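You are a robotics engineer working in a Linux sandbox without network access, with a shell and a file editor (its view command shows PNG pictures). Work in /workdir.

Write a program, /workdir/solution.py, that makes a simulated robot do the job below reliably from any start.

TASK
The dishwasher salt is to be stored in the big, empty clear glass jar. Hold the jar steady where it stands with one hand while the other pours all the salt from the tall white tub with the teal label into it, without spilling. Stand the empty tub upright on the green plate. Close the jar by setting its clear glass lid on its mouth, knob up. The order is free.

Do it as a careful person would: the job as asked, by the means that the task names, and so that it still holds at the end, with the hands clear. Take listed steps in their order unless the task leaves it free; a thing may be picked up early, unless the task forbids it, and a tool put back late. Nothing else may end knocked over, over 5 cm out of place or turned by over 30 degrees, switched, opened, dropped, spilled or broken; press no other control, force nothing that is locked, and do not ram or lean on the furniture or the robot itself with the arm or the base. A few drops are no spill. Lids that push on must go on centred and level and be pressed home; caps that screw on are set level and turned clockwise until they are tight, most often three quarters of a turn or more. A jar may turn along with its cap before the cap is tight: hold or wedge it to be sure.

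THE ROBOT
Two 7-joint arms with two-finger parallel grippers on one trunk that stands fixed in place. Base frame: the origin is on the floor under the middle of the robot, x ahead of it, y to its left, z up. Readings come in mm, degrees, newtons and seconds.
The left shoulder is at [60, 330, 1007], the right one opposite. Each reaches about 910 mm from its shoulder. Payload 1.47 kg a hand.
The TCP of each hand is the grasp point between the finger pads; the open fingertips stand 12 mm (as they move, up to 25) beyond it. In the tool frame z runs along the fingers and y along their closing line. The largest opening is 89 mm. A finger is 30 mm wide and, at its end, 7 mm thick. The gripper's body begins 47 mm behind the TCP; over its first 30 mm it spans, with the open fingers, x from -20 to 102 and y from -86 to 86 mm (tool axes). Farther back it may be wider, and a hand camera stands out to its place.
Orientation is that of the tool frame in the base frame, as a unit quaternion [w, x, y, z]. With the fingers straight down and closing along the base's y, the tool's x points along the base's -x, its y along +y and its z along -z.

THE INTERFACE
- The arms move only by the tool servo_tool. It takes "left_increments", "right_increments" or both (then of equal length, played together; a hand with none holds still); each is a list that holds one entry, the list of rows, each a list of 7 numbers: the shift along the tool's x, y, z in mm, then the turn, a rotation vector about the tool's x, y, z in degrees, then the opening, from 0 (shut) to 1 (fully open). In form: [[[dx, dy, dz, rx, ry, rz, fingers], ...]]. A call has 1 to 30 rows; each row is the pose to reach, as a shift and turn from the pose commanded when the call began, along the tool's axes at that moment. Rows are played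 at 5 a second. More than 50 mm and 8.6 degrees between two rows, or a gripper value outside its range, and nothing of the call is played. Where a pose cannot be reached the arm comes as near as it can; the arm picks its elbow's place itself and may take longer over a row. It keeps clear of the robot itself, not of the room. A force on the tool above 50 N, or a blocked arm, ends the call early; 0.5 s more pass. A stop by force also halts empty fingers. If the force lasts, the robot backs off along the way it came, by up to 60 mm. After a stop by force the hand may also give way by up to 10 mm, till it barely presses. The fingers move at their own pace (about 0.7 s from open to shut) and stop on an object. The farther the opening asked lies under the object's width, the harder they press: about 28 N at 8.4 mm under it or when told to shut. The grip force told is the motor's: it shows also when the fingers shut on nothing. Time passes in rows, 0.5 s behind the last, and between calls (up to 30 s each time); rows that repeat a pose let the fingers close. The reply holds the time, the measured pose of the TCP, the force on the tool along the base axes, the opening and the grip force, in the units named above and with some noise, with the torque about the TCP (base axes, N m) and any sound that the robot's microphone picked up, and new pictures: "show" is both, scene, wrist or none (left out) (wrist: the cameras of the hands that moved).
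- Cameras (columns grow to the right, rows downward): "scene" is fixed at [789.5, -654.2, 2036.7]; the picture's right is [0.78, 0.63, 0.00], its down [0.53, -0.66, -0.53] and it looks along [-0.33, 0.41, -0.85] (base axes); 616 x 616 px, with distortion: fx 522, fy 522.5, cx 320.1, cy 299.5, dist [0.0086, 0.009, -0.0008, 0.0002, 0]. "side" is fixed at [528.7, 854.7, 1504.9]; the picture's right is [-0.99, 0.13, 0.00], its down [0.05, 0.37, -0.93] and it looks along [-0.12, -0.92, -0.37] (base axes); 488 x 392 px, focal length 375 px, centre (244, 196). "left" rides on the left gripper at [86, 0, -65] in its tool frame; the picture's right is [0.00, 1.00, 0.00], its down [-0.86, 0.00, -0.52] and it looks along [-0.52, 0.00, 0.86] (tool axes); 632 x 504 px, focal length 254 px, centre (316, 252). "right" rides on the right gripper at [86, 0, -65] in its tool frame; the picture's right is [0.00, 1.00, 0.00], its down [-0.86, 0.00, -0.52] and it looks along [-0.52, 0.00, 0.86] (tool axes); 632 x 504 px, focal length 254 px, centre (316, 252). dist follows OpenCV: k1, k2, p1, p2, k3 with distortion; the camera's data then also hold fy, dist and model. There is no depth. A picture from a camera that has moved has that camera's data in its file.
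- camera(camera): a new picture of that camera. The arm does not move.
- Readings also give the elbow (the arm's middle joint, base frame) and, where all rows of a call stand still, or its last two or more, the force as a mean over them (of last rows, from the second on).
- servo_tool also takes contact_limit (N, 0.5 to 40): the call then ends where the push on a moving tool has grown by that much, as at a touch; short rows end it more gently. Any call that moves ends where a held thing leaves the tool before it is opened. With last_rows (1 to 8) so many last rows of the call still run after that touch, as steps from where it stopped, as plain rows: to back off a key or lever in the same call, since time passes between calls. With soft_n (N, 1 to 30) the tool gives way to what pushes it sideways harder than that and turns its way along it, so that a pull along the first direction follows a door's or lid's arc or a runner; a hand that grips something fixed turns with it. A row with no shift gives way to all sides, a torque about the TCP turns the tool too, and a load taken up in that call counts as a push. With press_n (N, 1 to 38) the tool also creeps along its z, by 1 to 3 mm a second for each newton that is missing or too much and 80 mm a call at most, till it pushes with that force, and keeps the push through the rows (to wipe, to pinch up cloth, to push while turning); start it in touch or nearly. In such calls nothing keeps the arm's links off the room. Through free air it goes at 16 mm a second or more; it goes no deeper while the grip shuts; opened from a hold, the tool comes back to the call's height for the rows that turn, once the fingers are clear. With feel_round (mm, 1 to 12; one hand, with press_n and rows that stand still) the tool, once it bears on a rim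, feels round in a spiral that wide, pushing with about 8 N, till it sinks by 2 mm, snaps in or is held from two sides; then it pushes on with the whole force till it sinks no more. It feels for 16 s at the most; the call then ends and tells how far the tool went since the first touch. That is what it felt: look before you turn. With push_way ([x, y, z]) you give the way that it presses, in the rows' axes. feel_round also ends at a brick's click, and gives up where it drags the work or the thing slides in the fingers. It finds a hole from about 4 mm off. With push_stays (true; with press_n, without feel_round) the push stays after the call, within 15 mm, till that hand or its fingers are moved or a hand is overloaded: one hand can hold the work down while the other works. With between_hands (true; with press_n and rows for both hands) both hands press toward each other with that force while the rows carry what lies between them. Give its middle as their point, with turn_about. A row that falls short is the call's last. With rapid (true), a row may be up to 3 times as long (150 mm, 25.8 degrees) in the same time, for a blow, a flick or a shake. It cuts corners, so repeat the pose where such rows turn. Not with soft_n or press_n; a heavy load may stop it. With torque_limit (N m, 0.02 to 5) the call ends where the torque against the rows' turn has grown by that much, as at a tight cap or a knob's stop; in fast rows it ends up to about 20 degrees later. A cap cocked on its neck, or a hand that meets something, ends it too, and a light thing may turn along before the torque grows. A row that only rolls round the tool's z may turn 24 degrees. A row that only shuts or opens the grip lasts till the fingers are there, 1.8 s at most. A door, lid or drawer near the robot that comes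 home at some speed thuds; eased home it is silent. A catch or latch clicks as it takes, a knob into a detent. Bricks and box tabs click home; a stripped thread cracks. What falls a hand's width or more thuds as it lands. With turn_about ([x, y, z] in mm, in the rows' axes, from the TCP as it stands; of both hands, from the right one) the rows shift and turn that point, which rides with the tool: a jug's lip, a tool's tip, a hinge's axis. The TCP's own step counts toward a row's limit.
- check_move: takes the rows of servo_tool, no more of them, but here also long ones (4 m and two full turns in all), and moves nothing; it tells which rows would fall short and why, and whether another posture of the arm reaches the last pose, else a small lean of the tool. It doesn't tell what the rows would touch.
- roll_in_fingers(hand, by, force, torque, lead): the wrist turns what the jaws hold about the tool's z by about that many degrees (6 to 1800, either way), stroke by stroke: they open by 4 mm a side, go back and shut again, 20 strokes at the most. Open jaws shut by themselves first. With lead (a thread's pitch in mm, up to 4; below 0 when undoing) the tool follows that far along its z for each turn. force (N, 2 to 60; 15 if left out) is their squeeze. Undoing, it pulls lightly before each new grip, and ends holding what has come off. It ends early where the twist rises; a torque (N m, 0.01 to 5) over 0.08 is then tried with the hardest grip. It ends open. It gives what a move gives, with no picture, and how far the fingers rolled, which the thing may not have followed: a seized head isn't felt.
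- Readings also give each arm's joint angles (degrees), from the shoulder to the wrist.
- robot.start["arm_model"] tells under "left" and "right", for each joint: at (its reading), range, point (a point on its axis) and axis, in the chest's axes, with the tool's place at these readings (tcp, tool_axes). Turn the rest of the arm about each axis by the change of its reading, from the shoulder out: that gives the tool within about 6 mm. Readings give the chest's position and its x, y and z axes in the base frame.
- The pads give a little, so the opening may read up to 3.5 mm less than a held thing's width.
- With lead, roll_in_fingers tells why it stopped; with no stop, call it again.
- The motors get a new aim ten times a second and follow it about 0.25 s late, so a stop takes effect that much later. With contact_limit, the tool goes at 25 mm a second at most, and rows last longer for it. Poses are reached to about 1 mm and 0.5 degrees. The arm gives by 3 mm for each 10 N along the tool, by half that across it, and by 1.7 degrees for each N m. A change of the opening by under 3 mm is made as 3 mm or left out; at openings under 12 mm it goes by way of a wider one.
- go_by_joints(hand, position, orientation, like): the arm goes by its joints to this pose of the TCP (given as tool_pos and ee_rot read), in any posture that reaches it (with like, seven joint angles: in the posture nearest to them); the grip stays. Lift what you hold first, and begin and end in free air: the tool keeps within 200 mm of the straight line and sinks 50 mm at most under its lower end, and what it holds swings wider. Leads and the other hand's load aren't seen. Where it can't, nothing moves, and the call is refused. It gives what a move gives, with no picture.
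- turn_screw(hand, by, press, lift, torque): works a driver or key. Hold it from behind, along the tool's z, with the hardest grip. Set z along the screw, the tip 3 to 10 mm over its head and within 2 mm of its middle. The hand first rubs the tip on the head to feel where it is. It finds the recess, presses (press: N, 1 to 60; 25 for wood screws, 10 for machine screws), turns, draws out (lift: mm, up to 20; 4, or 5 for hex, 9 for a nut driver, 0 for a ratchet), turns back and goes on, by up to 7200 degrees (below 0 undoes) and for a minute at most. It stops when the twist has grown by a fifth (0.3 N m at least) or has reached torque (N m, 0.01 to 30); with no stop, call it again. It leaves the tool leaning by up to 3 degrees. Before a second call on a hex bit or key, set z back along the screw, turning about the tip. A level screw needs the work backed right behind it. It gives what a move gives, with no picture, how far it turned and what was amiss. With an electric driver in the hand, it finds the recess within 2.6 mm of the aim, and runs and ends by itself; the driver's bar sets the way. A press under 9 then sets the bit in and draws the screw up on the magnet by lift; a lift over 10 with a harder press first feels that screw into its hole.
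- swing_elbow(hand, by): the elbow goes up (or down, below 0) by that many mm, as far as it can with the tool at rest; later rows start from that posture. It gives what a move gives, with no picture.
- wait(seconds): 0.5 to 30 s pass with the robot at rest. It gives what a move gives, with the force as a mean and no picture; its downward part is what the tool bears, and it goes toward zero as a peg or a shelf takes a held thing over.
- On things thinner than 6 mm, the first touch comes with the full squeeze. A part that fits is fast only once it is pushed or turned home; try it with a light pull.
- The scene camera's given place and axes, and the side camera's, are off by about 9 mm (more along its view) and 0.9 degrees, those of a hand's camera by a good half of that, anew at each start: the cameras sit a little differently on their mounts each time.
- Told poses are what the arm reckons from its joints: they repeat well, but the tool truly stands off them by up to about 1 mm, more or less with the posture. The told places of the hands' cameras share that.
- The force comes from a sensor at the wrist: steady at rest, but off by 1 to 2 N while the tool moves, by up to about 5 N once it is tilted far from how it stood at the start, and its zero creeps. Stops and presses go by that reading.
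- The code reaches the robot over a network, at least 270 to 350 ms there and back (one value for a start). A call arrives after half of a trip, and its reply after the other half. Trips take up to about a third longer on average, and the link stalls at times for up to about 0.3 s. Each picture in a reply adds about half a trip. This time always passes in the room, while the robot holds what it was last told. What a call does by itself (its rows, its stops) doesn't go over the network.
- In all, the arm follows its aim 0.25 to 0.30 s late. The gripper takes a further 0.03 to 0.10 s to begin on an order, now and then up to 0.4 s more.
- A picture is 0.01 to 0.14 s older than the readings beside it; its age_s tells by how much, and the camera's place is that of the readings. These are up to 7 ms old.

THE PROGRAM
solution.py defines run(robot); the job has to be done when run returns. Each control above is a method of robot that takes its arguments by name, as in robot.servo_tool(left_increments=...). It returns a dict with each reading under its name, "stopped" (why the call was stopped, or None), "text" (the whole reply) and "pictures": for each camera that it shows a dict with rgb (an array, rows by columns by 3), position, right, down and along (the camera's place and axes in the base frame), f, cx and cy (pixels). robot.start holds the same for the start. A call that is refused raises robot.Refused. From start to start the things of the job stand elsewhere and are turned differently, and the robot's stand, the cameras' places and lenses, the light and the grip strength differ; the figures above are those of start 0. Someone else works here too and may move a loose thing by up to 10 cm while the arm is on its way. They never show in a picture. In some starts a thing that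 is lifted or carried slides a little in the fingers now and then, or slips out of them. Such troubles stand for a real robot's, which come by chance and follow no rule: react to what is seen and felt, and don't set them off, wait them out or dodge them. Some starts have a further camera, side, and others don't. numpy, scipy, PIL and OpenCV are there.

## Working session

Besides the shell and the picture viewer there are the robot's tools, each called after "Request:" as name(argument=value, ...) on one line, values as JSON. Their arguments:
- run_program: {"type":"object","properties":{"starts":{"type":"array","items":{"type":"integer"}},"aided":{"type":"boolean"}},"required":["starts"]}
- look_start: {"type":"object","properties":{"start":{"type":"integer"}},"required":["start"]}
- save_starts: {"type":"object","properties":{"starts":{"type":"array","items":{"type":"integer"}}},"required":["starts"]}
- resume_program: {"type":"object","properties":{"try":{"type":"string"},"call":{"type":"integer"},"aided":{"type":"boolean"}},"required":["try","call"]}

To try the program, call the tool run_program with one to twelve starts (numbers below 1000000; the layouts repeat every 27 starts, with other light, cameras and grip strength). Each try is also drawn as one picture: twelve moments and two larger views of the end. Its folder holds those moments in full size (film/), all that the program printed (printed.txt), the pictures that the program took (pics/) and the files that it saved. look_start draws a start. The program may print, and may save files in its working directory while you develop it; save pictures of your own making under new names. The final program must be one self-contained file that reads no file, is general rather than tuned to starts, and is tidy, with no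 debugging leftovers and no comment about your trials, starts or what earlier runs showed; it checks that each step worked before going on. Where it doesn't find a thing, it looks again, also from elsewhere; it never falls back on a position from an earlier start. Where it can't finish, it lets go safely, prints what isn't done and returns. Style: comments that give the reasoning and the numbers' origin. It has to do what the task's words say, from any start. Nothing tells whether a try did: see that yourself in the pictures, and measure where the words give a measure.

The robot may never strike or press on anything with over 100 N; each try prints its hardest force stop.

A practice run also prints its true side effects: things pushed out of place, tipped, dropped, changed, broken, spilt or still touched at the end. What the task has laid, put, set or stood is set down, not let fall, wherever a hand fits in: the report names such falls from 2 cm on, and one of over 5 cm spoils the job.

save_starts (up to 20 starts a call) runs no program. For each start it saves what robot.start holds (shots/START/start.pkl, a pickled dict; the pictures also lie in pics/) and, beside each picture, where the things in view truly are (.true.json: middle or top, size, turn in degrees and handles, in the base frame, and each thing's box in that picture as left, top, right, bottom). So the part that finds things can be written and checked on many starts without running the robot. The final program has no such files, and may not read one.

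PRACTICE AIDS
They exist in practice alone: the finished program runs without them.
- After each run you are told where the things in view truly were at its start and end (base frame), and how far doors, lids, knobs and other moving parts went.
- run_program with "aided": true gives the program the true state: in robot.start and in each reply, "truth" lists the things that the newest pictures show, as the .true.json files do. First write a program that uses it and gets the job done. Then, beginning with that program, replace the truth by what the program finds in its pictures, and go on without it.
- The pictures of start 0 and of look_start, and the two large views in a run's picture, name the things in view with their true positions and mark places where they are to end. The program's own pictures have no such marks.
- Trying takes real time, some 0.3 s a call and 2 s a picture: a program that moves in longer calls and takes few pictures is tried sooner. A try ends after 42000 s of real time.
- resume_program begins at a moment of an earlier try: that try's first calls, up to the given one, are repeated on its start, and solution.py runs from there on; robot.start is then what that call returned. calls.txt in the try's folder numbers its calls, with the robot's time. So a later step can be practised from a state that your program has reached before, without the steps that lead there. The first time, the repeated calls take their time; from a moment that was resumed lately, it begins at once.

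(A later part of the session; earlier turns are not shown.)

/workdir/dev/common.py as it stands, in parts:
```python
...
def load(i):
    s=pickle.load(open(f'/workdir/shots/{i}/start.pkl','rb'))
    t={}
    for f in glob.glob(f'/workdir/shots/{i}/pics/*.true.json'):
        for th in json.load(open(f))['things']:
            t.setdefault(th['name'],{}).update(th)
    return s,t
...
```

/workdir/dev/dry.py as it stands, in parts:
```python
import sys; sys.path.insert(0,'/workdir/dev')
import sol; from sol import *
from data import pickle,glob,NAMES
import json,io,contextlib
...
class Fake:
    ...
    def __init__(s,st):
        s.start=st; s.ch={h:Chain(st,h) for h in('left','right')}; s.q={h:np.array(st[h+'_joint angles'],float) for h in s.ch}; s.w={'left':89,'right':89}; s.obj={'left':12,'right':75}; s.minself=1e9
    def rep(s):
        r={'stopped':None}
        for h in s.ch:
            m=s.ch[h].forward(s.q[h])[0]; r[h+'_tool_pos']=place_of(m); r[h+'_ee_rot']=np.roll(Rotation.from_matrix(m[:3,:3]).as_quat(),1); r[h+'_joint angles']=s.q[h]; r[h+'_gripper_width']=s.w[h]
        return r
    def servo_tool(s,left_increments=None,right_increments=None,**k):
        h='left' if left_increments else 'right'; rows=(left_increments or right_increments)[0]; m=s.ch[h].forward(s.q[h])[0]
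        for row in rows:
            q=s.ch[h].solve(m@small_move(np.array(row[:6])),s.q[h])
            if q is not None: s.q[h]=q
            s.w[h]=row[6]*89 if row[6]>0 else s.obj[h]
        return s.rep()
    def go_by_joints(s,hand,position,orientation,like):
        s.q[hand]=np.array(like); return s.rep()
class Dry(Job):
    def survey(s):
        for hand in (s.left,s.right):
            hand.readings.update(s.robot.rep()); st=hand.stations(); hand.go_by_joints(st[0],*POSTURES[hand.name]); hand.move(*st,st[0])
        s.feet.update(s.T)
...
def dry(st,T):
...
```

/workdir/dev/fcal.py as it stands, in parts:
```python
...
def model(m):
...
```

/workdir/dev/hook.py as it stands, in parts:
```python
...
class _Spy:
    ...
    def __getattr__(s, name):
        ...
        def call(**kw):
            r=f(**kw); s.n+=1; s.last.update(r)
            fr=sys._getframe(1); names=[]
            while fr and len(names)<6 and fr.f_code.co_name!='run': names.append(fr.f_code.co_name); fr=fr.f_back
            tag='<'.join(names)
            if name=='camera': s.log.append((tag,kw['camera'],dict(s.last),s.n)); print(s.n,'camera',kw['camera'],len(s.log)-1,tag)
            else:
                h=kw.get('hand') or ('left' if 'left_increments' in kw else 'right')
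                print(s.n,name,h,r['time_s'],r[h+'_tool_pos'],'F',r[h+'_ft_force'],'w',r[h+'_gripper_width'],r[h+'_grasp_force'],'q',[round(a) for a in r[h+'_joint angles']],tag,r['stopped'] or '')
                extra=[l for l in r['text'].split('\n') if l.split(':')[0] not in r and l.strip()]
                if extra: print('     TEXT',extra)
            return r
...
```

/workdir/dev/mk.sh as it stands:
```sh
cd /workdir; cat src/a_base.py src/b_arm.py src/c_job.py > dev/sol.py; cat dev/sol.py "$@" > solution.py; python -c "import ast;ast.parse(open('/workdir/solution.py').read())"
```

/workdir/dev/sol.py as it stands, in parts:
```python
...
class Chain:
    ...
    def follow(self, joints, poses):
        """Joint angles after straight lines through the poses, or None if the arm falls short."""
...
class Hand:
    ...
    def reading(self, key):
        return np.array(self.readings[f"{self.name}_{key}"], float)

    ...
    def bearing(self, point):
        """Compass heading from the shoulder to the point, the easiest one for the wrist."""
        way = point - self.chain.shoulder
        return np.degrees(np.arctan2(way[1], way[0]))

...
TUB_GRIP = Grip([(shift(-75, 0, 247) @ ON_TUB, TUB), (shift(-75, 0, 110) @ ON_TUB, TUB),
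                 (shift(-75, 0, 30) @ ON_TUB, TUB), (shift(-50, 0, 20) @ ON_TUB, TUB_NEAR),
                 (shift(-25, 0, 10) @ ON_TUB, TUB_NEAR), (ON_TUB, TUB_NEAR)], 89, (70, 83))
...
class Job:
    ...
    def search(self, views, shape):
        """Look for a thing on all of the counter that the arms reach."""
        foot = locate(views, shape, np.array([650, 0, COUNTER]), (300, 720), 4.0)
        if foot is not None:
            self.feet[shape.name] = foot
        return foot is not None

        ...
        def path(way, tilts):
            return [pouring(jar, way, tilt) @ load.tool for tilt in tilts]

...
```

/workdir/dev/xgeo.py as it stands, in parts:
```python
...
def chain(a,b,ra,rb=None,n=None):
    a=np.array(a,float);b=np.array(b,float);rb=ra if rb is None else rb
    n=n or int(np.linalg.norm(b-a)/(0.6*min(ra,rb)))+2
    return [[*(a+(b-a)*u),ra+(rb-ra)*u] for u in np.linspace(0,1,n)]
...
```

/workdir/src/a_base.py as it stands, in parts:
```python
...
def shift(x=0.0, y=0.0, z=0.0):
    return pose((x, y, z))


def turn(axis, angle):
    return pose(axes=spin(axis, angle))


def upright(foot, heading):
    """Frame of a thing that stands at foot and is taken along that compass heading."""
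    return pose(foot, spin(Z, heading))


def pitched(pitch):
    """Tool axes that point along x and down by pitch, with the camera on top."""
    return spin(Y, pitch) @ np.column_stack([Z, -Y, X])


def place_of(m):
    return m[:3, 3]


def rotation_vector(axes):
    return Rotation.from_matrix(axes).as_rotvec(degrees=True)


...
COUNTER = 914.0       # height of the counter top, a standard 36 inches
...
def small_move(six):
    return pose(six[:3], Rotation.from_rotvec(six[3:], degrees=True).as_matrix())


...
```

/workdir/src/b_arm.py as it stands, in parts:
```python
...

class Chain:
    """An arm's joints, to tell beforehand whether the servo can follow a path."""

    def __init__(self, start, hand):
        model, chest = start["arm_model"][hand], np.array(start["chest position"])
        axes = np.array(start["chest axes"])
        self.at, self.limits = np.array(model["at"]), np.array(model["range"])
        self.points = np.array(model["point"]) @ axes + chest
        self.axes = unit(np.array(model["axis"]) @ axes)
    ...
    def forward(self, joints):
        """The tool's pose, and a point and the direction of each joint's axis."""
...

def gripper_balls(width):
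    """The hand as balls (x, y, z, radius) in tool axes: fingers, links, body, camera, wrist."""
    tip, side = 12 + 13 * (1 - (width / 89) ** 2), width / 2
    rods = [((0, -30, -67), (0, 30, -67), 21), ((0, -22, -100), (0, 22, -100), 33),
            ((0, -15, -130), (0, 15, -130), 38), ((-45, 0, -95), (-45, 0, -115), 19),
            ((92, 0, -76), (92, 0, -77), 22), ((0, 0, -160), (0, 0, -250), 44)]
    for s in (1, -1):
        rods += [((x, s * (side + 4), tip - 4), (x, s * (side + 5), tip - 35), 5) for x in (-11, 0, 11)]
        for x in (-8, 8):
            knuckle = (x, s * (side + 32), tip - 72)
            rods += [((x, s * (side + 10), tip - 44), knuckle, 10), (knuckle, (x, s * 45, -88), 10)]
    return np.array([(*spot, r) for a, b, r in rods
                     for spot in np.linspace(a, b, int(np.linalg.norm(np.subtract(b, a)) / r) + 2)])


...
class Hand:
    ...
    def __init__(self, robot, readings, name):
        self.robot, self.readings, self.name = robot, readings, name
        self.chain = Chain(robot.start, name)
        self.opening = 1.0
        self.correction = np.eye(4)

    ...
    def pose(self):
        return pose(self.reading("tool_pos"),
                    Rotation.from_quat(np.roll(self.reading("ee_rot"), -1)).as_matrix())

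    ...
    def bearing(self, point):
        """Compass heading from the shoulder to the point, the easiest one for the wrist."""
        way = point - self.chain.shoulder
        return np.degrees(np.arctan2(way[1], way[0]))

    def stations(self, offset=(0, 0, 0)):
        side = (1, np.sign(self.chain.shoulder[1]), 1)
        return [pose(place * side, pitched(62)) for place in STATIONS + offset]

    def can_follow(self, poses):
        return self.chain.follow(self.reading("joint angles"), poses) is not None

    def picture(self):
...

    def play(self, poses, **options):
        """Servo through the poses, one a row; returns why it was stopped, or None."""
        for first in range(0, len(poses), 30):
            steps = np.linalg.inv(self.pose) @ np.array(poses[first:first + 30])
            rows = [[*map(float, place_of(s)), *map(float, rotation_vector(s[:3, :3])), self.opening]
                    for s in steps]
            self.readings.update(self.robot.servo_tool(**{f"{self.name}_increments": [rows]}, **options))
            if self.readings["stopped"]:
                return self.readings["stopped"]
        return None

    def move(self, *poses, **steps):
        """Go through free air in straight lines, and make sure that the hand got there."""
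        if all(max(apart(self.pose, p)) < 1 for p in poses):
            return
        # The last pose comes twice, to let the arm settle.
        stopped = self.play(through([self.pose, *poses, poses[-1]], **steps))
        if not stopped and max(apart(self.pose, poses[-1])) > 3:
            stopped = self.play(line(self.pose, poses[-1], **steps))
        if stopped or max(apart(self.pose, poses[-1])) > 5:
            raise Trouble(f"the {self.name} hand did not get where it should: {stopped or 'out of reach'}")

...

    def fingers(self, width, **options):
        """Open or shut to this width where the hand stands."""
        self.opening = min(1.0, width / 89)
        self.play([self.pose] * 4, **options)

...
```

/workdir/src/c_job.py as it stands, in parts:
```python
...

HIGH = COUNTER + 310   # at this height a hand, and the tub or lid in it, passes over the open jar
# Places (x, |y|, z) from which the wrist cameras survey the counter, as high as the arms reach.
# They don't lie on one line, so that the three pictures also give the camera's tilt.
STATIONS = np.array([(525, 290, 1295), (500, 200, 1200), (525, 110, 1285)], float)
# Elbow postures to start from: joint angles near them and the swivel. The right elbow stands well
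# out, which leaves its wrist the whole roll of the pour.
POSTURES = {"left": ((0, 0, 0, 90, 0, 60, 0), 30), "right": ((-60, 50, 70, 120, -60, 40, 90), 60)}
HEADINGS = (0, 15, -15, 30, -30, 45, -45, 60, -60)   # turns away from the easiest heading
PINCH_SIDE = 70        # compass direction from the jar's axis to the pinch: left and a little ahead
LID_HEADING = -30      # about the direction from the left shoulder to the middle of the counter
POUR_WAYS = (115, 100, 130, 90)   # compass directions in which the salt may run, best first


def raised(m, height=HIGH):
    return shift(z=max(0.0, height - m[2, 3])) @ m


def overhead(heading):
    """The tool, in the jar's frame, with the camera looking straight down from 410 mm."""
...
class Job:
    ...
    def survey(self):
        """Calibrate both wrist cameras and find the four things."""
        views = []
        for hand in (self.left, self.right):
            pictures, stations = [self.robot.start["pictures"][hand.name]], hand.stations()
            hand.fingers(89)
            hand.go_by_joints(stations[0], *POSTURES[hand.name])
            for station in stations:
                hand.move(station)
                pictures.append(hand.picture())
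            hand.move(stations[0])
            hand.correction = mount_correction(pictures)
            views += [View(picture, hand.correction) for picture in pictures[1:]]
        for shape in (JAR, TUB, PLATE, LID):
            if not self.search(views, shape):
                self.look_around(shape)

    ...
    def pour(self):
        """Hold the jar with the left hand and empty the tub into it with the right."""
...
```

Request:
run_program(starts=[18,21,0,2,5,19], aided=true)

```text
start 18: the program ran to its end; ended at 255 s after 138 calls; force stops 0; side effects: none; picture: runs/012_start18/film.png
truly, at the start (base frame, mm): glass jar middle [630.0, 50.0, 1024.0], turned -70.0 degrees; softener salt tub middle [642.0, -132.0, 979.0], turned 2.0 degrees; side plate middle [514.0, -310.0, 924.0], turned 90.0 degrees; glass jar lid middle [529.0, 305.0, 948.0], turned 120.0 degrees
truly, at the end (base frame, mm): glass jar middle [630.0, 50.0, 1024.0], turned -70.0 degrees; softener salt tub middle [513.0, -311.0, 985.0], turned -24.0 degrees; side plate middle [514.0, -310.0, 924.0], turned 90.0 degrees; glass jar lid middle [633.0, 48.0, 1156.0], turned 105.0 degrees; mug middle [755.0, -380.0, 961.0], turned -120.0 degrees
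truly, parts that move: utensil drawer slides from 0 (shut) to 420 (open) mm: 0 at the start, 0 to 0 on the way, 0 at the end
close_jar: the left hand did not get where it should: stopped in row 5 (left hand): the held thing left the tool; the commanded pose is now the measured one
close_jar: the left hand did not get where it should: stopped in row 5 (left hand): the held thing left the tool; the commanded pose is now the measured one
lid height 1.4
Done.

start 21: the program ran to its end; ended at 205 s after 128 calls; force stops 0; side effects: none; picture: runs/012_start21/film.png
truly, at the start (base frame, mm): glass jar middle [561.0, 10.0, 1024.0], turned 23.0 degrees; softener salt tub middle [467.0, -192.0, 979.0], turned -16.0 degrees; side plate middle [515.0, -512.0, 924.0], turned -151.0 degrees; glass jar lid middle [565.0, 248.0, 948.0], turned 145.0 degrees; dish cloth middle [652.0, 482.0, 927.0], its own corners [[572.0, 519.0, 915.0], [585.0, 460.0, 916.0], [719.0, 380.0, 915.0], [728.0, 589.0, 915.0]], 53% lying open
truly, at the end (base frame, mm): glass jar middle [561.0, 11.0, 1024.0], turned 23.0 degrees; softener salt tub middle [467.0, -192.0, 979.0], turned -16.0 degrees; side plate middle [515.0, -512.0, 924.0], turned -151.0 degrees; glass jar lid middle [565.0, 248.0, 948.0], turned 145.0 degrees; dish cloth middle [652.0, 482.0, 927.0], its own corners [[572.0, 519.0, 915.0], [585.0, 460.0, 916.0], [719.0, 380.0, 915.0], [728.0, 589.0, 915.0]], 53% lying open; mug middle [755.0, -430.0, 961.0], turned -120.0 degrees
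truly, parts that move: utensil drawer slides from 0 (shut) to 420 (open) mm: 0 at the start, 0 to 0 on the way, 0 at the end
pour: the right hand did not get where it should: out of reach
pour: the right hand did not get where it should: out of reach
pour: the right hand did not get where it should: out of reach
pour: the right hand did not get where it should: out of reach
Not done: pouring the salt into the jar, standing the tub on the plate, closing the jar

start 0: the program ran to its end; ended at 188 s after 95 calls; force stops 0; side effects: none; picture: runs/012_start0/film.png
truly, at the start (base frame, mm): glass jar middle [489.0, 4.0, 1024.0], turned -68.0 degrees; softener salt tub middle [558.0, -220.0, 979.0], turned -69.0 degrees; side plate middle [540.0, -476.0, 924.0], turned -166.0 degrees; glass jar lid middle [480.0, 269.0, 948.0], turned 4.0 degrees
truly, at the end (base frame, mm): glass jar middle [490.0, 4.0, 1024.0], turned -67.0 degrees; softener salt tub middle [539.0, -475.0, 985.0], turned -98.0 degrees; side plate middle [540.0, -476.0, 924.0], turned -166.0 degrees; glass jar lid middle [491.0, 3.0, 1156.0], turned -17.0 degrees; mug middle [755.0, -430.0, 961.0], turned -120.0 degrees; dish cloth middle [652.0, 482.0, 927.0], its own corners [[572.0, 519.0, 915.0], [585.0, 460.0, 916.0], [719.0, 380.0, 915.0], [728.0, 589.0, 915.0]], 53% lying open
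truly, parts that move: utensil drawer slides from 0 (shut) to 420 (open) mm: 0 at the start, 0 to 0 on the way, 0 at the end
lid height -0.5
Done.

start 2: the program ran to its end; ended at 198 s after 103 calls; force stops 0; side effects: none; picture: runs/012_start2/film.png
truly, at the start (base frame, mm): glass jar middle [547.0, 27.0, 1024.0], turned 87.0 degrees; softener salt tub middle [604.0, -138.0, 979.0], turned -115.0 degrees; side plate middle [528.0, -566.0, 924.0], turned -44.0 degrees; glass jar lid middle [511.0, 240.0, 948.0], turned -52.0 degrees; dish cloth middle [652.0, 482.0, 927.0], its own corners [[572.0, 519.0, 915.0], [585.0, 460.0, 916.0], [719.0, 380.0, 915.0], [728.0, 589.0, 915.0]], 53% lying open
truly, at the end (base frame, mm): glass jar middle [548.0, 26.0, 1024.0], turned 88.0 degrees; softener salt tub middle [528.0, -566.0, 985.0], turned 179.0 degrees; side plate middle [528.0, -566.0, 924.0], turned -44.0 degrees; glass jar lid middle [548.0, 26.0, 1156.0], turned -74.0 degrees; mug middle [755.0, -430.0, 961.0], turned -120.0 degrees; dish cloth middle [652.0, 482.0, 927.0], its own corners [[572.0, 519.0, 915.0], [585.0, 460.0, 916.0], [719.0, 380.0, 915.0], [728.0, 589.0, 915.0]], 53% lying open
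truly, parts that move: towel drawer slides from 0 (shut) to 420 (open) mm: 0 at the start, 0 to 0 on the way, 0 at the end
lid height -0.1
Done.

start 5: the program ran to its end; ended at 187 s after 95 calls; force stops 0; side effects: none; picture: runs/012_start5/film.png
truly, at the start (base frame, mm): glass jar middle [625.0, 61.0, 1024.0], turned 35.0 degrees; softener salt tub middle [722.0, -126.0, 979.0], turned -98.0 degrees; side plate middle [628.0, -329.0, 924.0], turned -135.0 degrees; glass jar lid middle [710.0, 345.0, 948.0], turned 19.0 degrees
truly, at the end (base frame, mm): glass jar middle [626.0, 60.0, 1024.0], turned 37.0 degrees; softener salt tub middle [627.0, -327.0, 985.0], turned -115.0 degrees; side plate middle [628.0, -329.0, 924.0], turned -135.0 degrees; glass jar lid middle [626.0, 62.0, 1156.0], turned -13.0 degrees
truly, parts that move: utensil drawer slides from 0 (shut) to 420 (open) mm: 0 at the start, 0 to 0 on the way, 0 at the end; towel drawer slides from 0 (shut) to 420 (open) mm: 0 at the start, 0 to 0 on the way, 0 at the end
lid height 0.9
Done.

start 19: the program ran to its end; ended at 225 s after 121 calls; force stops 0; side effects: none; picture: runs/012_start19/film.png
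truly, at the start (base frame, mm): glass jar middle [526.0, 172.0, 1024.0], turned 91.0 degrees; softener salt tub middle [635.0, -90.0, 979.0], turned -83.0 degrees; side plate middle [527.0, -459.0, 924.0], turned 142.0 degrees; glass jar lid middle [573.0, 362.0, 948.0], turned -105.0 degrees
truly, at the end (base frame, mm): glass jar middle [526.0, 172.0, 1024.0], turned 91.0 degrees; softener salt tub middle [521.0, -458.0, 985.0], turned -118.0 degrees; side plate middle [527.0, -459.0, 924.0], turned 142.0 degrees; glass jar lid middle [526.0, 172.0, 1156.0], turned -134.0 degrees; mug middle [755.0, -330.0, 961.0], turned -120.0 degrees
truly, parts that move: utensil drawer slides from 0 (shut) to 420 (open) mm: 0 at the start, 0 to 0 on the way, 0 at the end; towel drawer slides from 0 (shut) to 420 (open) mm: 0 at the start, 0 to 0 on the way, 0 at the end
lid height -0.4
Done.
```

```bash
cd /workdir; grep -n -A32 "grip<take<pour" runs/012_start21/out.txt | head -42 | cut -c1-330; echo ------; grep -B3 -A14 "left the tool" runs/012_start18/out.txt | cut -c1-250 | head -70
```

```text
38:24 servo_tool right 50.0 [403.4, -233.6, 1223.9] F [0.2, 0.4, 0.2] w 88.7 0.1 q [-98, 94, 146, 150, -73, 56, 31] play<move<approach<grip<take<pour 
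39-25 camera right 10 picture<look<track<approach<grip<take
40-     fit [-1.2  0.4] 0.59
41-     locate tub [ 468.4 -189.3  914. ]
42:26 servo_tool right 52.5 [402.0, -234.9, 1087.3] F [0.2, 0.3, 0.3] w 88.7 0.1 q [-121, 100, 120, 169, -86, 39, 25] play<move<approach<grip<take<pour 
43-27 camera right 11 picture<look<track<approach<grip<take
44-     fit [-0.4 -0.6] 0.55
45-     locate tub [ 468.  -189.9  914. ]
46:28 servo_tool right 54.2 [402.1, -235.2, 1086.3] F [0.2, 0.2, 0.3] w 88.7 0.0 q [-121, 100, 120, 170, -86, 39, 25] play<feel<approach<grip<take<pour 
47-29 camera right 12 picture<look<track<approach<grip<take
48-     fit [0.2 0.6] 0.56
49-     locate tub [ 468.1 -189.4  914. ]
50:30 servo_tool right 56.0 [402.1, -235.1, 1086.4] F [0.3, 0.3, 0.3] w 88.7 0.1 q [-121, 100, 120, 170, -86, 39, 25] play<feel<approach<grip<take<pour 
51-31 camera right 13 picture<look<track<approach<grip<take
52-     fit [-0.8 -1. ] 0.7
53-     locate tub [ 467.3 -190.4  914. ]
54:32 servo_tool right 57.8 [402.1, -235.1, 1086.4] F [0.3, 0.3, 0.3] w 88.7 0.0 q [-121, 100, 120, 170, -86, 39, 25] play<feel<approach<grip<take<pour 
55-33 camera right 14 picture<look<track<approach<grip<take
56-     fit [0. 0.] 0.7
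57-     locate tub [ 467.3 -190.4  914. ]
58:34 servo_tool right 59.6 [402.1, -235.1, 1086.4] F [0.4, 0.2, 0.4] w 88.7 0.1 q [-121, 100, 120, 170, -86, 39, 25] play<feel<approach<grip<take<pour 
59-35 camera right 15 picture<look<track<approach<grip<take
60-     fit [0. 0.] 0.7
61-     locate tub [ 467.3 -190.4  914. ]
62:36 servo_tool right 61.3 [402.1, -235.1, 1086.4] F [0.3, 0.3, 0.3] w 88.7 0.1 q [-121, 100, 120, 170, -86, 39, 25] play<move<grip<take<pour<attempt 
63:37 servo_tool right 62.5 [402.1, -235.1, 1086.4] F [0.3, 0.3, 0.4] w 88.7 0.0 q [-121, 100, 120, 170, -86, 39, 25] play<move<grip<take<pour<attempt 
64-pour: the right hand did not get where it should: out of reach
65-38 servo_tool right 64.8 [401.9, -234.5, 1223.8] F [0.5, 0.5, 0.3] w 88.7 0.0 q [-107, 89, 145, 150, -66, 48, 27] play<move<rise<recover<attempt 
66-39 servo_tool left 66.7 [579.9, 79.3, 1137.3] F [-0.3, -0.2, 0.0] w 30.7 0.0 q [74, 0, -60, 102, 41, 58, -13] play<fingers<let_go<recover<attempt 
67-40 servo_tool left 69.1 [566.5, 117.2, 1182.1] F [0.1, -0.1, 0.0] w 30.7 0.0 q [72, -8, -58, 100, 32, 63, -8] play<move<let_go<recover<attempt 
68-41 servo_tool left 70.6 [566.5, 116.6, 1223.1] F [-0.4, -0.2, 0.0] w 30.7 0.1 q [72, -4, -59, 91, 33, 70, -6] play<move<rise<let_go<recover<attempt 
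69-42 servo_tool left 73.5 [525.7, 290.4, 1296.7] F [-0.2, -0.4, 0.0] w 30.7 0.0 q [60, -19, -38, 85, -21, 83, 18] play<move<park<recover<attempt 
70-43 servo_tool right 76.6 [525.5, -289.7, 1295.2] F [0.3, 0.6, 0.4] w 88.7 0.2 q [-94, 30, 132, 85, -39, 89, 29] play<move<park<recover<attempt 
71-44 servo_tool left 79.2 [526.7, 29.8, 1222.4] F [-0.3, -0.1, 0.3] w 30.7 0.0 q [70, -7, -34, 93, -8, 62, 8] play<move<approach<grip<pour<attempt 
72-45 servo_tool left 80.6 [526.3, 29.4, 1224.0] F [-0.4, -0.1, 0.1] w 30.7 0.0 q [70, -7, -34, 93, -8, 62, 8] play<move<approach<grip<pour<attempt 
73-46 camera left 16 picture<look<track<approach<grip<pour
74-     fit [0.6 0.6] 0.65
75-     locate jar [562.2   9.8 914. ]
76-47 servo_tool left 83.6 [569.6, 111.9, 1174.5] F [-0.3, -0.3, 0.1] w 30.7 0.0 q [72, -5, -59, 99, 35, 64, -10] play<move<approach<grip<pour<attempt 
77-48 camera left 17 picture<look<track<approach<grip<pour
78-     fit [-0.6 -0.3] 0.35
79-     locate jar [561.6   9.5 914. ]
------
85 servo_tool left 163.6 [525.5, 303.8, 1014.0] F [-0.1, 0.0, -1.8] w 37.5 27.6 q [48, -31, -44, 144, -45, 29, 33] play<move<take<close_jar<attempt 
86 camera left 32 picture<look<watch<take<close_jar<attempt
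     fit [-0.1  0.1 -0.2  0. ] 0.64
87 servo_tool left 166.2 [525.2, 303.8, 1106.0] F [0.0, -0.1, 0.3] w 0.0 22.0 q [51, -37, -38, 133, -38, 45, 28] play<move<take<close_jar<attempt stopped in row 5 (left hand): the held thing left the tool; the commanded pose is now the measured one
close_jar: the left hand did not get where it should: stopped in row 5 (left hand): the held thing left the tool; the commanded pose is now the measured one
88 servo_tool left 168.5 [525.3, 303.6, 1106.1] F [-0.1, -0.2, 0.3] w 67.2 0.0 q [51, -37, -38, 133, -38, 45, 28] play<fingers<let_go<recover<attempt 
89 servo_tool left 170.6 [490.5, 306.1, 1154.9] F [0.1, 0.1, 0.2] w 67.2 0.1 q [48, -43, -31, 130, -36, 56, 27] play<move<let_go<recover<attempt 
90 servo_tool left 172.3 [490.3, 305.0, 1223.9] F [0.0, -0.1, 0.1] w 67.2 0.0 q [51, -40, -29, 117, -32, 65, 24] play<move<rise<let_go<recover<attempt 
91 servo_tool left 174.2 [525.4, 290.7, 1294.8] F [0.0, 0.0, 0.2] w 67.2 0.1 q [56, -19, -35, 87, -20, 82, 17] play<move<park<recover<attempt 
92 servo_tool left 176.9 [595.6, 65.7, 1224.6] F [0.0, -0.1, 0.3] w 67.2 0.0 q [63, 4, -40, 83, 6, 63, -7] play<move<approach<close_jar<attempt 
93 camera left 33 picture<look<track<approach<close_jar<attempt
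     fit [ 0.7 -0.2] 0.58
     locate jar [631.2  45.  914. ]
94 servo_tool left 179.9 [526.1, 303.5, 1225.3] F [0.1, -0.2, 0.2] w 67.2 0.1 q [51, -32, -33, 112, -28, 62, 20] play<move<approach<grip<take<close_jar 
95 servo_tool left 181.2 [525.4, 302.7, 1224.1] F [-0.2, 0.0, 0.5] w 67.2 0.1 q [51, -32, -32, 112, -28, 62, 20] play<move<approach<grip<take<close_jar 
96 camera left 34 picture<look<track<approach<grip<take
     fit [-0.2 -0.8] 0.77
     locate lid [529.8 301.8 914. ]
97 servo_tool left 183.9 [524.7, 302.0, 1050.6] F [-0.1, 0.2, 0.5] w 67.2 0.1 q [45, -32, -38, 140, -37, 35, 27] play<move<approach<grip<take<close_jar 
--
102 servo_tool left 192.3 [524.4, 302.1, 984.3] F [1.8, 0.9, 4.2] w 36.8 27.5 q [43, -26, -42, 147, -42, 22, 31] play<fingers<grip<take<close_jar<attempt 
103 camera left 37 picture<look<watch<take<close_jar<attempt
     fit [ 2.4  0.3  2.4 -0.4] 0.72
104 servo_tool left 195.3 [523.5, 301.4, 1012.2] F [-0.1, -0.5, 1.6] w 0.0 21.8 q [45, -30, -41, 144, -41, 28, 30] play<move<take<close_jar<attempt stopped in row 5 (left hand): the held thing left the tool; the commanded pose is now the measured one
close_jar: the left hand did not get where it should: stopped in row 5 (left hand): the held thing left the tool; the commanded pose is now the measured one
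105 servo_tool left 197.6 [523.5, 301.8, 1012.0] F [-0.1, -0.1, 0.3] w 66.5 0.1 q [45, -30, -41, 145, -41, 28, 30] play<fingers<let_go<recover<attempt 
106 servo_tool left 199.9 [488.7, 303.4, 1061.1] F [-0.1, 0.0, 0.3] w 66.5 0.0 q [42, -41, -34, 144, -39, 41, 29] play<move<let_go<recover<attempt 
107 servo_tool left 202.4 [488.7, 303.4, 1224.2] F [0.0, -0.1, 0.3] w 66.5 0.0 q [48, -38, -27, 117, -29, 65, 22] play<move<rise<let_go<recover<attempt 
108 servo_tool left 204.2 [525.4, 289.1, 1295.2] F [-0.1, -0.1, 0.2] w 66.5 0.1 q [52, -18, -33, 86, -18, 82, 16] play<move<park<recover<attempt 
109 servo_tool left 206.7 [596.3, 66.1, 1223.0] F [0.3, -0.3, 0.3] w 66.5 0.1 q [56, 4, -32, 83, 5, 63, -7] play<move<approach<close_jar<attempt 
110 servo_tool left 208.0 [595.8, 65.2, 1224.0] F [0.0, -0.1, 0.2] w 66.5 0.1 q [56, 4, -32, 83, 5, 62, -7] play<move<approach<close_jar<attempt 
111 camera left 38 picture<look<track<approach<close_jar<attempt
     fit [-0.2  0. ] 0.58
     locate jar [631.  45. 914.]
112 servo_tool left 211.0 [524.3, 302.1, 1224.5] F [-0.2, -0.1, 0.1] w 66.5 0.0 q [48, -31, -30, 112, -26, 62, 18] play<move<approach<grip<take<close_jar 
113 camera left 39 picture<look<track<approach<grip<take
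     fit [3.4 9.4] 0.78
     locate lid [531.6 310.9 914. ]
114 servo_tool left 212.9 [526.9, 311.6, 1224.5] F [-0.2, -0.2, 0.2] w 66.5 0.1 q [47, -31, -31, 112, -26, 61, 18] play<move<approach<grip<take<close_jar 
```

```bash
cd /workdir; cat > dev/x6.py <<'E'


def run(robot):
    job=Job(robot); hand=job.right; foot=np.array([467,-192,914.])
    print(robot.start['arm_model']['right']['range'])
    route=[t for t,_ in TUB_GRIP.stops]
    for k,d in enumerate((0,15,30,45,60,-15,-30,-45,-60,-75)):
        heading=hand.bearing(foot)+d
        poses=[upright(foot,heading)@s for s in route]
        steps=np.linalg.inv(hand.pose)@np.array(poses)
        rows=[[*map(float, place_of(s)), *map(float, rotation_vector(s[:3, :3])), 1.0] for s in steps]
        r=robot.check_move(right_increments=[rows])
        q=[hand.chain.follow(hand.reading('joint angles'),poses[:n+1]) for n in (2,5)]
        if k==0: print({a:b for a,b in r.items() if a!='text'})
        print(d,[None if a is None else a.round().tolist() for a in q],r['text'][:420])
E
sh dev/mk.sh dev/x6.py; sed -n 20,26p runs/012_start21/calls.txt | cut -c1-100
```

```text
20 40.9 s camera
21 44.5 s servo_tool
22 44.9 s camera
23 47.2 s servo_tool
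24 50.0 s servo_tool
25 50.4 s camera
26 52.5 s servo_tool
```

Request:
resume_program(try="012_start21", call=23)

```text
start 21: the program ran to its end; ended at 52 s after 10 calls; force stops 0; side effects: glass jar is still touched; picture: runs/013_start21/film.png
truly, at the start (base frame, mm): glass jar middle [561.0, 10.0, 1024.0], turned 23.0 degrees; softener salt tub middle [467.0, -192.0, 979.0], turned -16.0 degrees; side plate middle [515.0, -512.0, 924.0], turned -151.0 degrees; glass jar lid middle [565.0, 248.0, 948.0], turned 145.0 degrees; dish cloth middle [652.0, 482.0, 927.0], its own corners [[572.0, 519.0, 915.0], [585.0, 460.0, 916.0], [719.0, 380.0, 915.0], [728.0, 589.0, 915.0]], 53% lying open
truly, at the end (base frame, mm): glass jar middle [561.0, 11.0, 1024.0], turned 24.0 degrees; softener salt tub middle [467.0, -192.0, 979.0], turned -16.0 degrees; side plate middle [515.0, -512.0, 924.0], turned -151.0 degrees; glass jar lid middle [565.0, 248.0, 948.0], turned 145.0 degrees; side plate middle [810.0, -90.0, 924.0], turned -90.0 degrees; dinner plate middle [860.0, 160.0, 926.0], turned -90.0 degrees; utensil drawer middle [638.0, 178.0, 727.0], slid to 0.0 (shut 0.0, open 420.0); mug middle [755.0, -430.0, 961.0], turned -120.0 degrees
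truly, parts that move: utensil drawer slides from 0 (shut) to 420 (open) mm: 0 at the start, 0 to 0 on the way, 0 at the end
[[-175.0, 175.0], [-116.0, 118.0], [-175.0, 175.0], [-3.0, 181.0], [-175.0, 175.0], [-95.0, 178.0], [-175.0, 175.0]]
{'stopped': None, 'every row is in reach': '', 'pictures': {}}
0 [None, None] every row is in reach
15 [[-132.0, 115.0, 88.0, 177.0, -108.0, 47.0, 15.0], [-106.0, 116.0, 85.0, 165.0, -131.0, 50.0, 29.0]] right hand would fall short: row 2, 3, 4, 5, 6 (row 2: the arm would meet the robot's body; short by 3.0 mm and 0.0 degrees; another posture of the arm reaches the last pose)
30 [[-127.0, 116.0, 91.0, 168.0, -82.0, 47.0, -12.0], [-106.0, 114.0, 86.0, 159.0, -106.0, 41.0, 4.0]] every row is in reach
45 [[-117.0, 116.0, 97.0, 155.0, -62.0, 54.0, -32.0], [-103.0, 111.0, 89.0, 153.0, -78.0, 42.0, -23.0]] every row is in reach
60 [[-103.0, 116.0, 103.0, 140.0, -49.0, 66.0, -45.0], [-96.0, 115.0, 95.0, 143.0, -60.0, 55.0, -40.0]] every row is in reach
-15 [[-114.0, 72.0, 146.0, 178.0, -110.0, 58.0, 98.0], [-103.0, 51.0, 127.0, 166.0, -132.0, 55.0, 114.0]] every row is in reach
-30 [[-108.0, 44.0, 164.0, 167.0, -92.0, 70.0, 119.0], [-112.0, 30.0, 150.0, 161.0, -110.0, 59.0, 128.0]] every row is in reach
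-45 [[-104.0, 24.0, 168.0, 153.0, -78.0, 81.0, 129.0], [-111.0, 18.0, 158.0, 152.0, -92.0, 69.0, 132.0]] every row is in reach
-60 [[-102.0, 7.0, 166.0, 138.0, -67.0, 89.0, 133.0], [-109.0, 6.0, 159.0, 141.0, -76.0, 78.0, 135.0]] every row is in reach
-75 [[-101.0, -7.0, 160.0, 121.0, -56.0, 95.0, 134.0], [-106.0, -5.0, 155.0, 129.0, -63.0, 86.0, 135.0]] every row is in reach
```

```bash
cd /workdir; python - <<'E'
b=open('src/b_arm.py').read()
i=b.index('class Chain:'); j=b.index('def gripper_balls')
open('dev/chain.py','w').write('from sol import *\n'+b[i:j])
E
for f in runs/012*/out.txt runs/009*/out.txt; do grep go_by_joints $f | sed 's/.*q \[/[/;s/\].*/]/' | tr '\n' ' '; echo; done
python - <<'E'
import pickle,glob,numpy as np,sys
sys.path.insert(0,'/workdir/dev')
from chain import *
np.set_printoptions(precision=1,suppress=True,linewidth=200)
C=[];Q=[]
for f in sorted(glob.glob('/workdir/shots/*/start.pkl')):
    st=pickle.load(open(f,'rb')); C.append([*st['chest position'],*np.array(st['chest axes'])[0]*57.3,*st['arm_model']['right']['point'][1]])
C=np.array(C); print(C.min(0),C.max(0))
ch=Chain(st,'right'); t,p,a=ch.forward(ch.at); print(((p-place_of(t))@t[:3,:3]))
rng=np.random.default_rng(0); R=[]
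import re
for f in glob.glob('/workdir/runs/012*/out.txt'):
    for l in open(f):
        m=re.search(r'servo_tool right .* q (\[.*?\])',l)
        if m:
            q=np.array(eval(m.group(1)),float); t=ch.forward(q)[0]; R.append((q[3],np.linalg.norm(place_of(t@shift(z=-270))-ch.shoulder)))
R=np.array(R)
for lo in range(130,175,5):
    s=R[(R[:,0]>=lo)&(R[:,0]<lo+5),1]; print(lo,len(s),s.min() if len(s) else '',s.max() if len(s) else '')
E
```

```text
[65, -21, -40, 86, -24, 83, 20] [-83, 37, 131, 84, -48, 95, 34] 
[64, -21, -40, 86, -24, 83, 20] [-83, 36, 131, 84, -48, 96, 34] 
[64, -21, -40, 86, -24, 83, 20] [-82, 37, 131, 84, -49, 96, 34] 
[65, -21, -41, 86, -24, 83, 20] [-83, 37, 131, 84, -48, 95, 34] 
[64, -21, -40, 86, -24, 83, 20] [-83, 36, 131, 84, -48, 95, 34] 
[64, -21, -40, 86, -24, 83, 20] [-82, 37, 131, 84, -49, 96, 34] 
[63, -21, -40, 87, -23, 83, 20] [-83, 37, 131, 84, -48, 95, 34] 
[64, -21, -40, 86, -24, 83, 20] [-83, 37, 131, 84, -48, 95, 34] 
[63, -21, -40, 87, -23, 83, 20] [-83, 37, 131, 84, -48, 95, 34] 
[65, -21, -40, 86, -24, 83, 20] [-82, 37, 131, 84, -49, 96, 34] 
[  -0.2   -0.2 1006.8   57.3    0.     0.    60.  -330.     0. ] [   0.2    0.2 1007.3   57.3    0.     0.    60.  -330.     0. ]
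[[ 267.1    0.2  222.5]
 [ 267.1    0.2  222.5]
 [ 304.  -214.6   26.6]
 [ 271.3 -190.2   -6.3]
 [  57.1  -50.3 -246.8]
 [  57.1  -50.3 -246.8]
 [  -0.    -0.  -149.8]]
130 10 338.5193063102493 426.2353161235951
135 11 319.12008843457977 340.2762291963078
140 7 295.65778767269194 367.2868652602022
145 8 277.78294799496814 338.80898098696656
150 26 253.34327691115251 343.01832966210253
155 4 230.18839550700892 285.69906413844143
160 9 200.2812000491694 224.04945434592915
165 9 163.70772988004273 224.745091526154
170 20 218.81479336712383 219.8690011198739
```

```bash
cd /workdir; python - <<'E'
b=open('src/b_arm.py').read()
i=b.index('class Chain:'); j=b.index('def gripper_balls')
b=b[:i]+b[j:]
b=b.replace('''        self.chain = Chain(robot.start, name)
''','''        self.side = np.array([1, 1 if name == "left" else -1, 1])
        self.shoulder = robot.start["chest position"] + self.side * (60, 330, 0)
''')
b=b.replace('point - self.chain.shoulder','point - self.shoulder')
b=b.replace('''        side = (1, np.sign(self.chain.shoulder[1]), 1)
        return [pose(place * side, pitched(62)) for place in STATIONS + offset]
''','''        return [pose(place * self.side, pitched(62)) for place in STATIONS + offset]
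''')
b=b.replace('''        return self.chain.follow(self.reading("joint angles"), poses) is not None
''','''        """Whether the arm reaches all the poses in turn.

        The wrist, 270 mm behind the TCP, has to stay 260 mm from the shoulder: much nearer, the
        elbow folds until the arm meets the trunk, and the least correction would fall short.
        """
        wrists = np.array([place_of(p @ shift(z=-270)) for p in poses])
        return (np.linalg.norm(wrists - self.shoulder, axis=1).min() > 260
                and "every row is in reach" in self.robot.check_move(**self.rows(poses))["text"])
''')
i=b.index('    def play('); j=b.index('    def move(')
b=b[:i]+'''    def rows(self, poses):
        steps = np.linalg.inv(self.pose) @ np.array(poses)
        return {f"{self.name}_increments": [[[*place_of(s).tolist(), *rotation_vector(s[:3, :3]).tolist(),
                                              self.opening] for s in steps]]}

    def play(self, poses, **options):
        """Servo through the poses, one a row; returns why it was stopped, or None."""
        for first in range(0, len(poses), 30):
            self.readings.update(self.robot.servo_tool(**self.rows(poses[first:first + 30]), **options))
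            if self.readings["stopped"]:
                return self.readings["stopped"]
        return None

'''+b[j:]
i=b.index('    def go_by_joints(')
b=b[:i]+'''    def unfold(self):
        """Go to the first station, high over the counter, in the posture that the job needs."""
        goal = self.stations()[0]
        self.readings.update(self.robot.go_by_joints(
            hand=self.name, position=place_of(goal).tolist(), like=POSTURES[self.name],
            orientation=np.roll(Rotation.from_matrix(goal[:3, :3]).as_quat(), 1).tolist()))
'''
b=b.replace('''    def fingers(self, width, **options):''','''    def fingers(self, width):''').replace('self.play([self.pose] * 4, **options)','self.play([self.pose] * 4)')
c=open('src/c_job.py').read()
i=c.index('HIGH = COUNTER'); j=c.index('HEADINGS = ')
head='''HIGH = COUNTER + 310   # at this height a hand, and the tub or lid in it, passes over the open jar
# Places (x, |y|, z) from which the wrist cameras survey the counter, as high as the arms reach.
# They don't lie on one line, so that the three pictures also give the camera's tilt.
STATIONS = np.array([(525, 290, 1295), (500, 200, 1200), (525, 110, 1285)], float)
# Joint angles at the first station, solved from the arm model. The left elbow stands 30 degrees out
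# from straight up; the right one 60 degrees, which leaves its wrist the whole roll of the pour.
POSTURES = {"left": [64, -21, -40, 86, -24, 83, 20], "right": [-83, 37, 131, 84, -48, 95, 34]}


def raised(m, height=HIGH):
    return shift(z=max(0.0, height - m[2, 3])) @ m


'''
c=c[:i]+c[j:]
c=c.replace('''def raised(m, height=HIGH):
    return shift(z=max(0.0, height - m[2, 3])) @ m


''','')
c=c.replace('hand.go_by_joints(stations[0], *POSTURES[hand.name])','hand.unfold()')
b=b.replace('def gripper_balls',head+'def gripper_balls',1)
open('src/b_arm.py','w').write(b); open('src/c_job.py','w').write(c)
d=open('dev/dry.py').read()
d=d.replace("from data import","from chain import Chain\nfrom data import")
d=d.replace("s.minself=1e9","[c.limits.__setitem__((3,1),170) for c in s.ch.values()]")
d=d.replace("    def go_by_joints(s,hand,position,orientation,like):\n        s.q[hand]=np.array(like); return s.rep()","""    def go_by_joints(s,hand,position,orientation,like):
        s.q[hand]=np.array(like,float); return s.rep()
    def check_move(s,left_increments=None,right_increments=None):
        h='left' if left_increments else 'right'; rows=(left_increments or right_increments)[0]; m=s.ch[h].forward(s.q[h])[0]
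        return {'text':'every row is in reach' if s.ch[h].follow(s.q[h],[m@small_move(np.array(r[:6])) for r in rows]) is not None else 'no'}""")
d=d.replace("hand.go_by_joints(st[0],*POSTURES[hand.name])","hand.unfold()")
open('dev/dry.py','w').write(d)
h=open('dev/hook.py').read()
h=h.replace("            else:\n                h=kw","            elif name=='check_move': print(s.n,'check_move',tag,r['text'][:200])\n            else:\n                h=kw").replace("s.n+=1; s.last.update(r)","s.n+=1; s.last.update(r if name!='check_move' else {})")
open('dev/hook.py','w').write(h)
E
sh dev/mk.sh dev/hook.py; python dev/dry.py plain | awk '{$1=$1};1' | cut -c1-250 | grep -v "None \[(0, [0-9]*), (0, [0-9]*), (0"; (python dev/dry.py moved 1 > /tmp/d1.txt &  python dev/dry.py moved 3 > /tmp/d2.txt; wait); cat /tmp/d1.txt /tmp/d2.txt | cut -c1-260
```

```text
0 [[489.0, 4.0], [480.0, 269.0], [558.0, -220.0], [540.0, -476.0]] None [(30, 93), (30, 316), (0, 107)]
1 [[517.0, 73.0], [600.0, 328.0], [564.0, -127.0], [514.0, -368.0]] None [(30, 71), (45, 303), (0, 91)]
2 [[547.0, 27.0], [511.0, 240.0], [604.0, -138.0], [528.0, -566.0]] None [(15, 33), (30, 423), (0, 70)]
3 [[553.0, 85.0], [526.0, 323.0], [572.0, -94.0], [499.0, -384.0]] None [(15, 44), (45, 336), (0, 79)]
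4 [[573.0, 124.0], [554.0, 368.0], [495.0, -69.0], [583.0, -317.0]] None [(30, 106), (30, 298), (0, 79)]
6 [[591.0, 82.0], [599.0, 293.0], [631.0, -106.0], [587.0, -462.0]] None [(0, 43), (15, 370), (0, 47)]
7 [[609.0, -3.0], [585.0, 277.0], [575.0, -268.0], [574.0, -483.0]] None [(30, 134), (15, 309), (0, 123)]
10 [[510.0, 71.0], [566.0, 272.0], [491.0, -203.0], [517.0, -474.0]] None [(45, 156), (30, 385), (0, 38)]
11 [[656.0, 69.0], [604.0, 278.0], [590.0, -134.0], [661.0, -378.0]] None [(15, 88), (0, 266), (0, 68)]
13 [[518.0, 67.0], [544.0, 286.0], [633.0, -158.0], [512.0, -377.0]] None [(0, 70), (45, 306), (0, 54)]
14 [[628.0, 93.0], [676.0, 300.0], [621.0, -142.0], [591.0, -363.0]] None [(0, 93), (30, 315), (0, 41)]
16 [[481.0, 75.0], [609.0, 295.0], [535.0, -132.0], [526.0, -332.0]] None [(30, 79), (30, 265), (0, 74)]
17 [[495.0, 52.0], [504.0, 284.0], [457.0, -140.0], [516.0, -365.0]] None [(45, 93), (45, 278), (0, 69)]
18 [[630.0, 50.0], [529.0, 305.0], [642.0, -132.0], [514.0, -310.0]] None [(0, 41), (45, 257), (0, 130)]
19 [[526.0, 172.0], [573.0, 362.0], [635.0, -90.0], [527.0, -459.0]] None [(0, 113), (30, 474), (0, 19)]
20 [[565.0, 35.0], [687.0, 281.0], [765.0, -246.0], [555.0, -284.0]] None [(0, 125), (30, 180), (0, 96)]
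21 [[561.0, 10.0], [565.0, 248.0], [467.0, -192.0], [515.0, -512.0]] None [(45, 125), (30, 366), (0, 79)]
22 [[538.0, 123.0], [611.0, 387.0], [536.0, -83.0], [528.0, -321.0]] None [(30, 84), (30, 302), (0, 95)]
23 [[494.0, 111.0], [533.0, 347.0], [616.0, -81.0], [518.0, -287.0]] None [(0, 49), (30, 257), (0, 66)]
25 [[601.0, 91.0], [618.0, 309.0], [539.0, -105.0], [564.0, -416.0]] None [(30, 95), (30, 364), (0, 51)]
24 jar [[724.0, 134.0], [644.0, 356.0], [701.0, -83.0], [633.0, -367.0]] pour: the left hand did not get where it should: out of reach ['pour:778', 'let_go:738', 'rise:466', 'move:463'] [(0, 78)]
7 jar [[695.0, -22.0], [585.0, 277.0], [575.0, -268.0], [574.0, -483.0]] close_jar: the left hand did not get where it should: out of reach ['close_jar:36', 'close_jar:822', 'move:463'] [(30, 153), (15, 319), (0, 175)]
15 jar [[709.0, -22.0], [727.0, 234.0], [696.0, -199.0], [630.0, -490.0]] pour: the left hand did not get where it should: out of reach ['pour:778', 'let_go:738', 'rise:466', 'move:463'] [(0, 36)]
```

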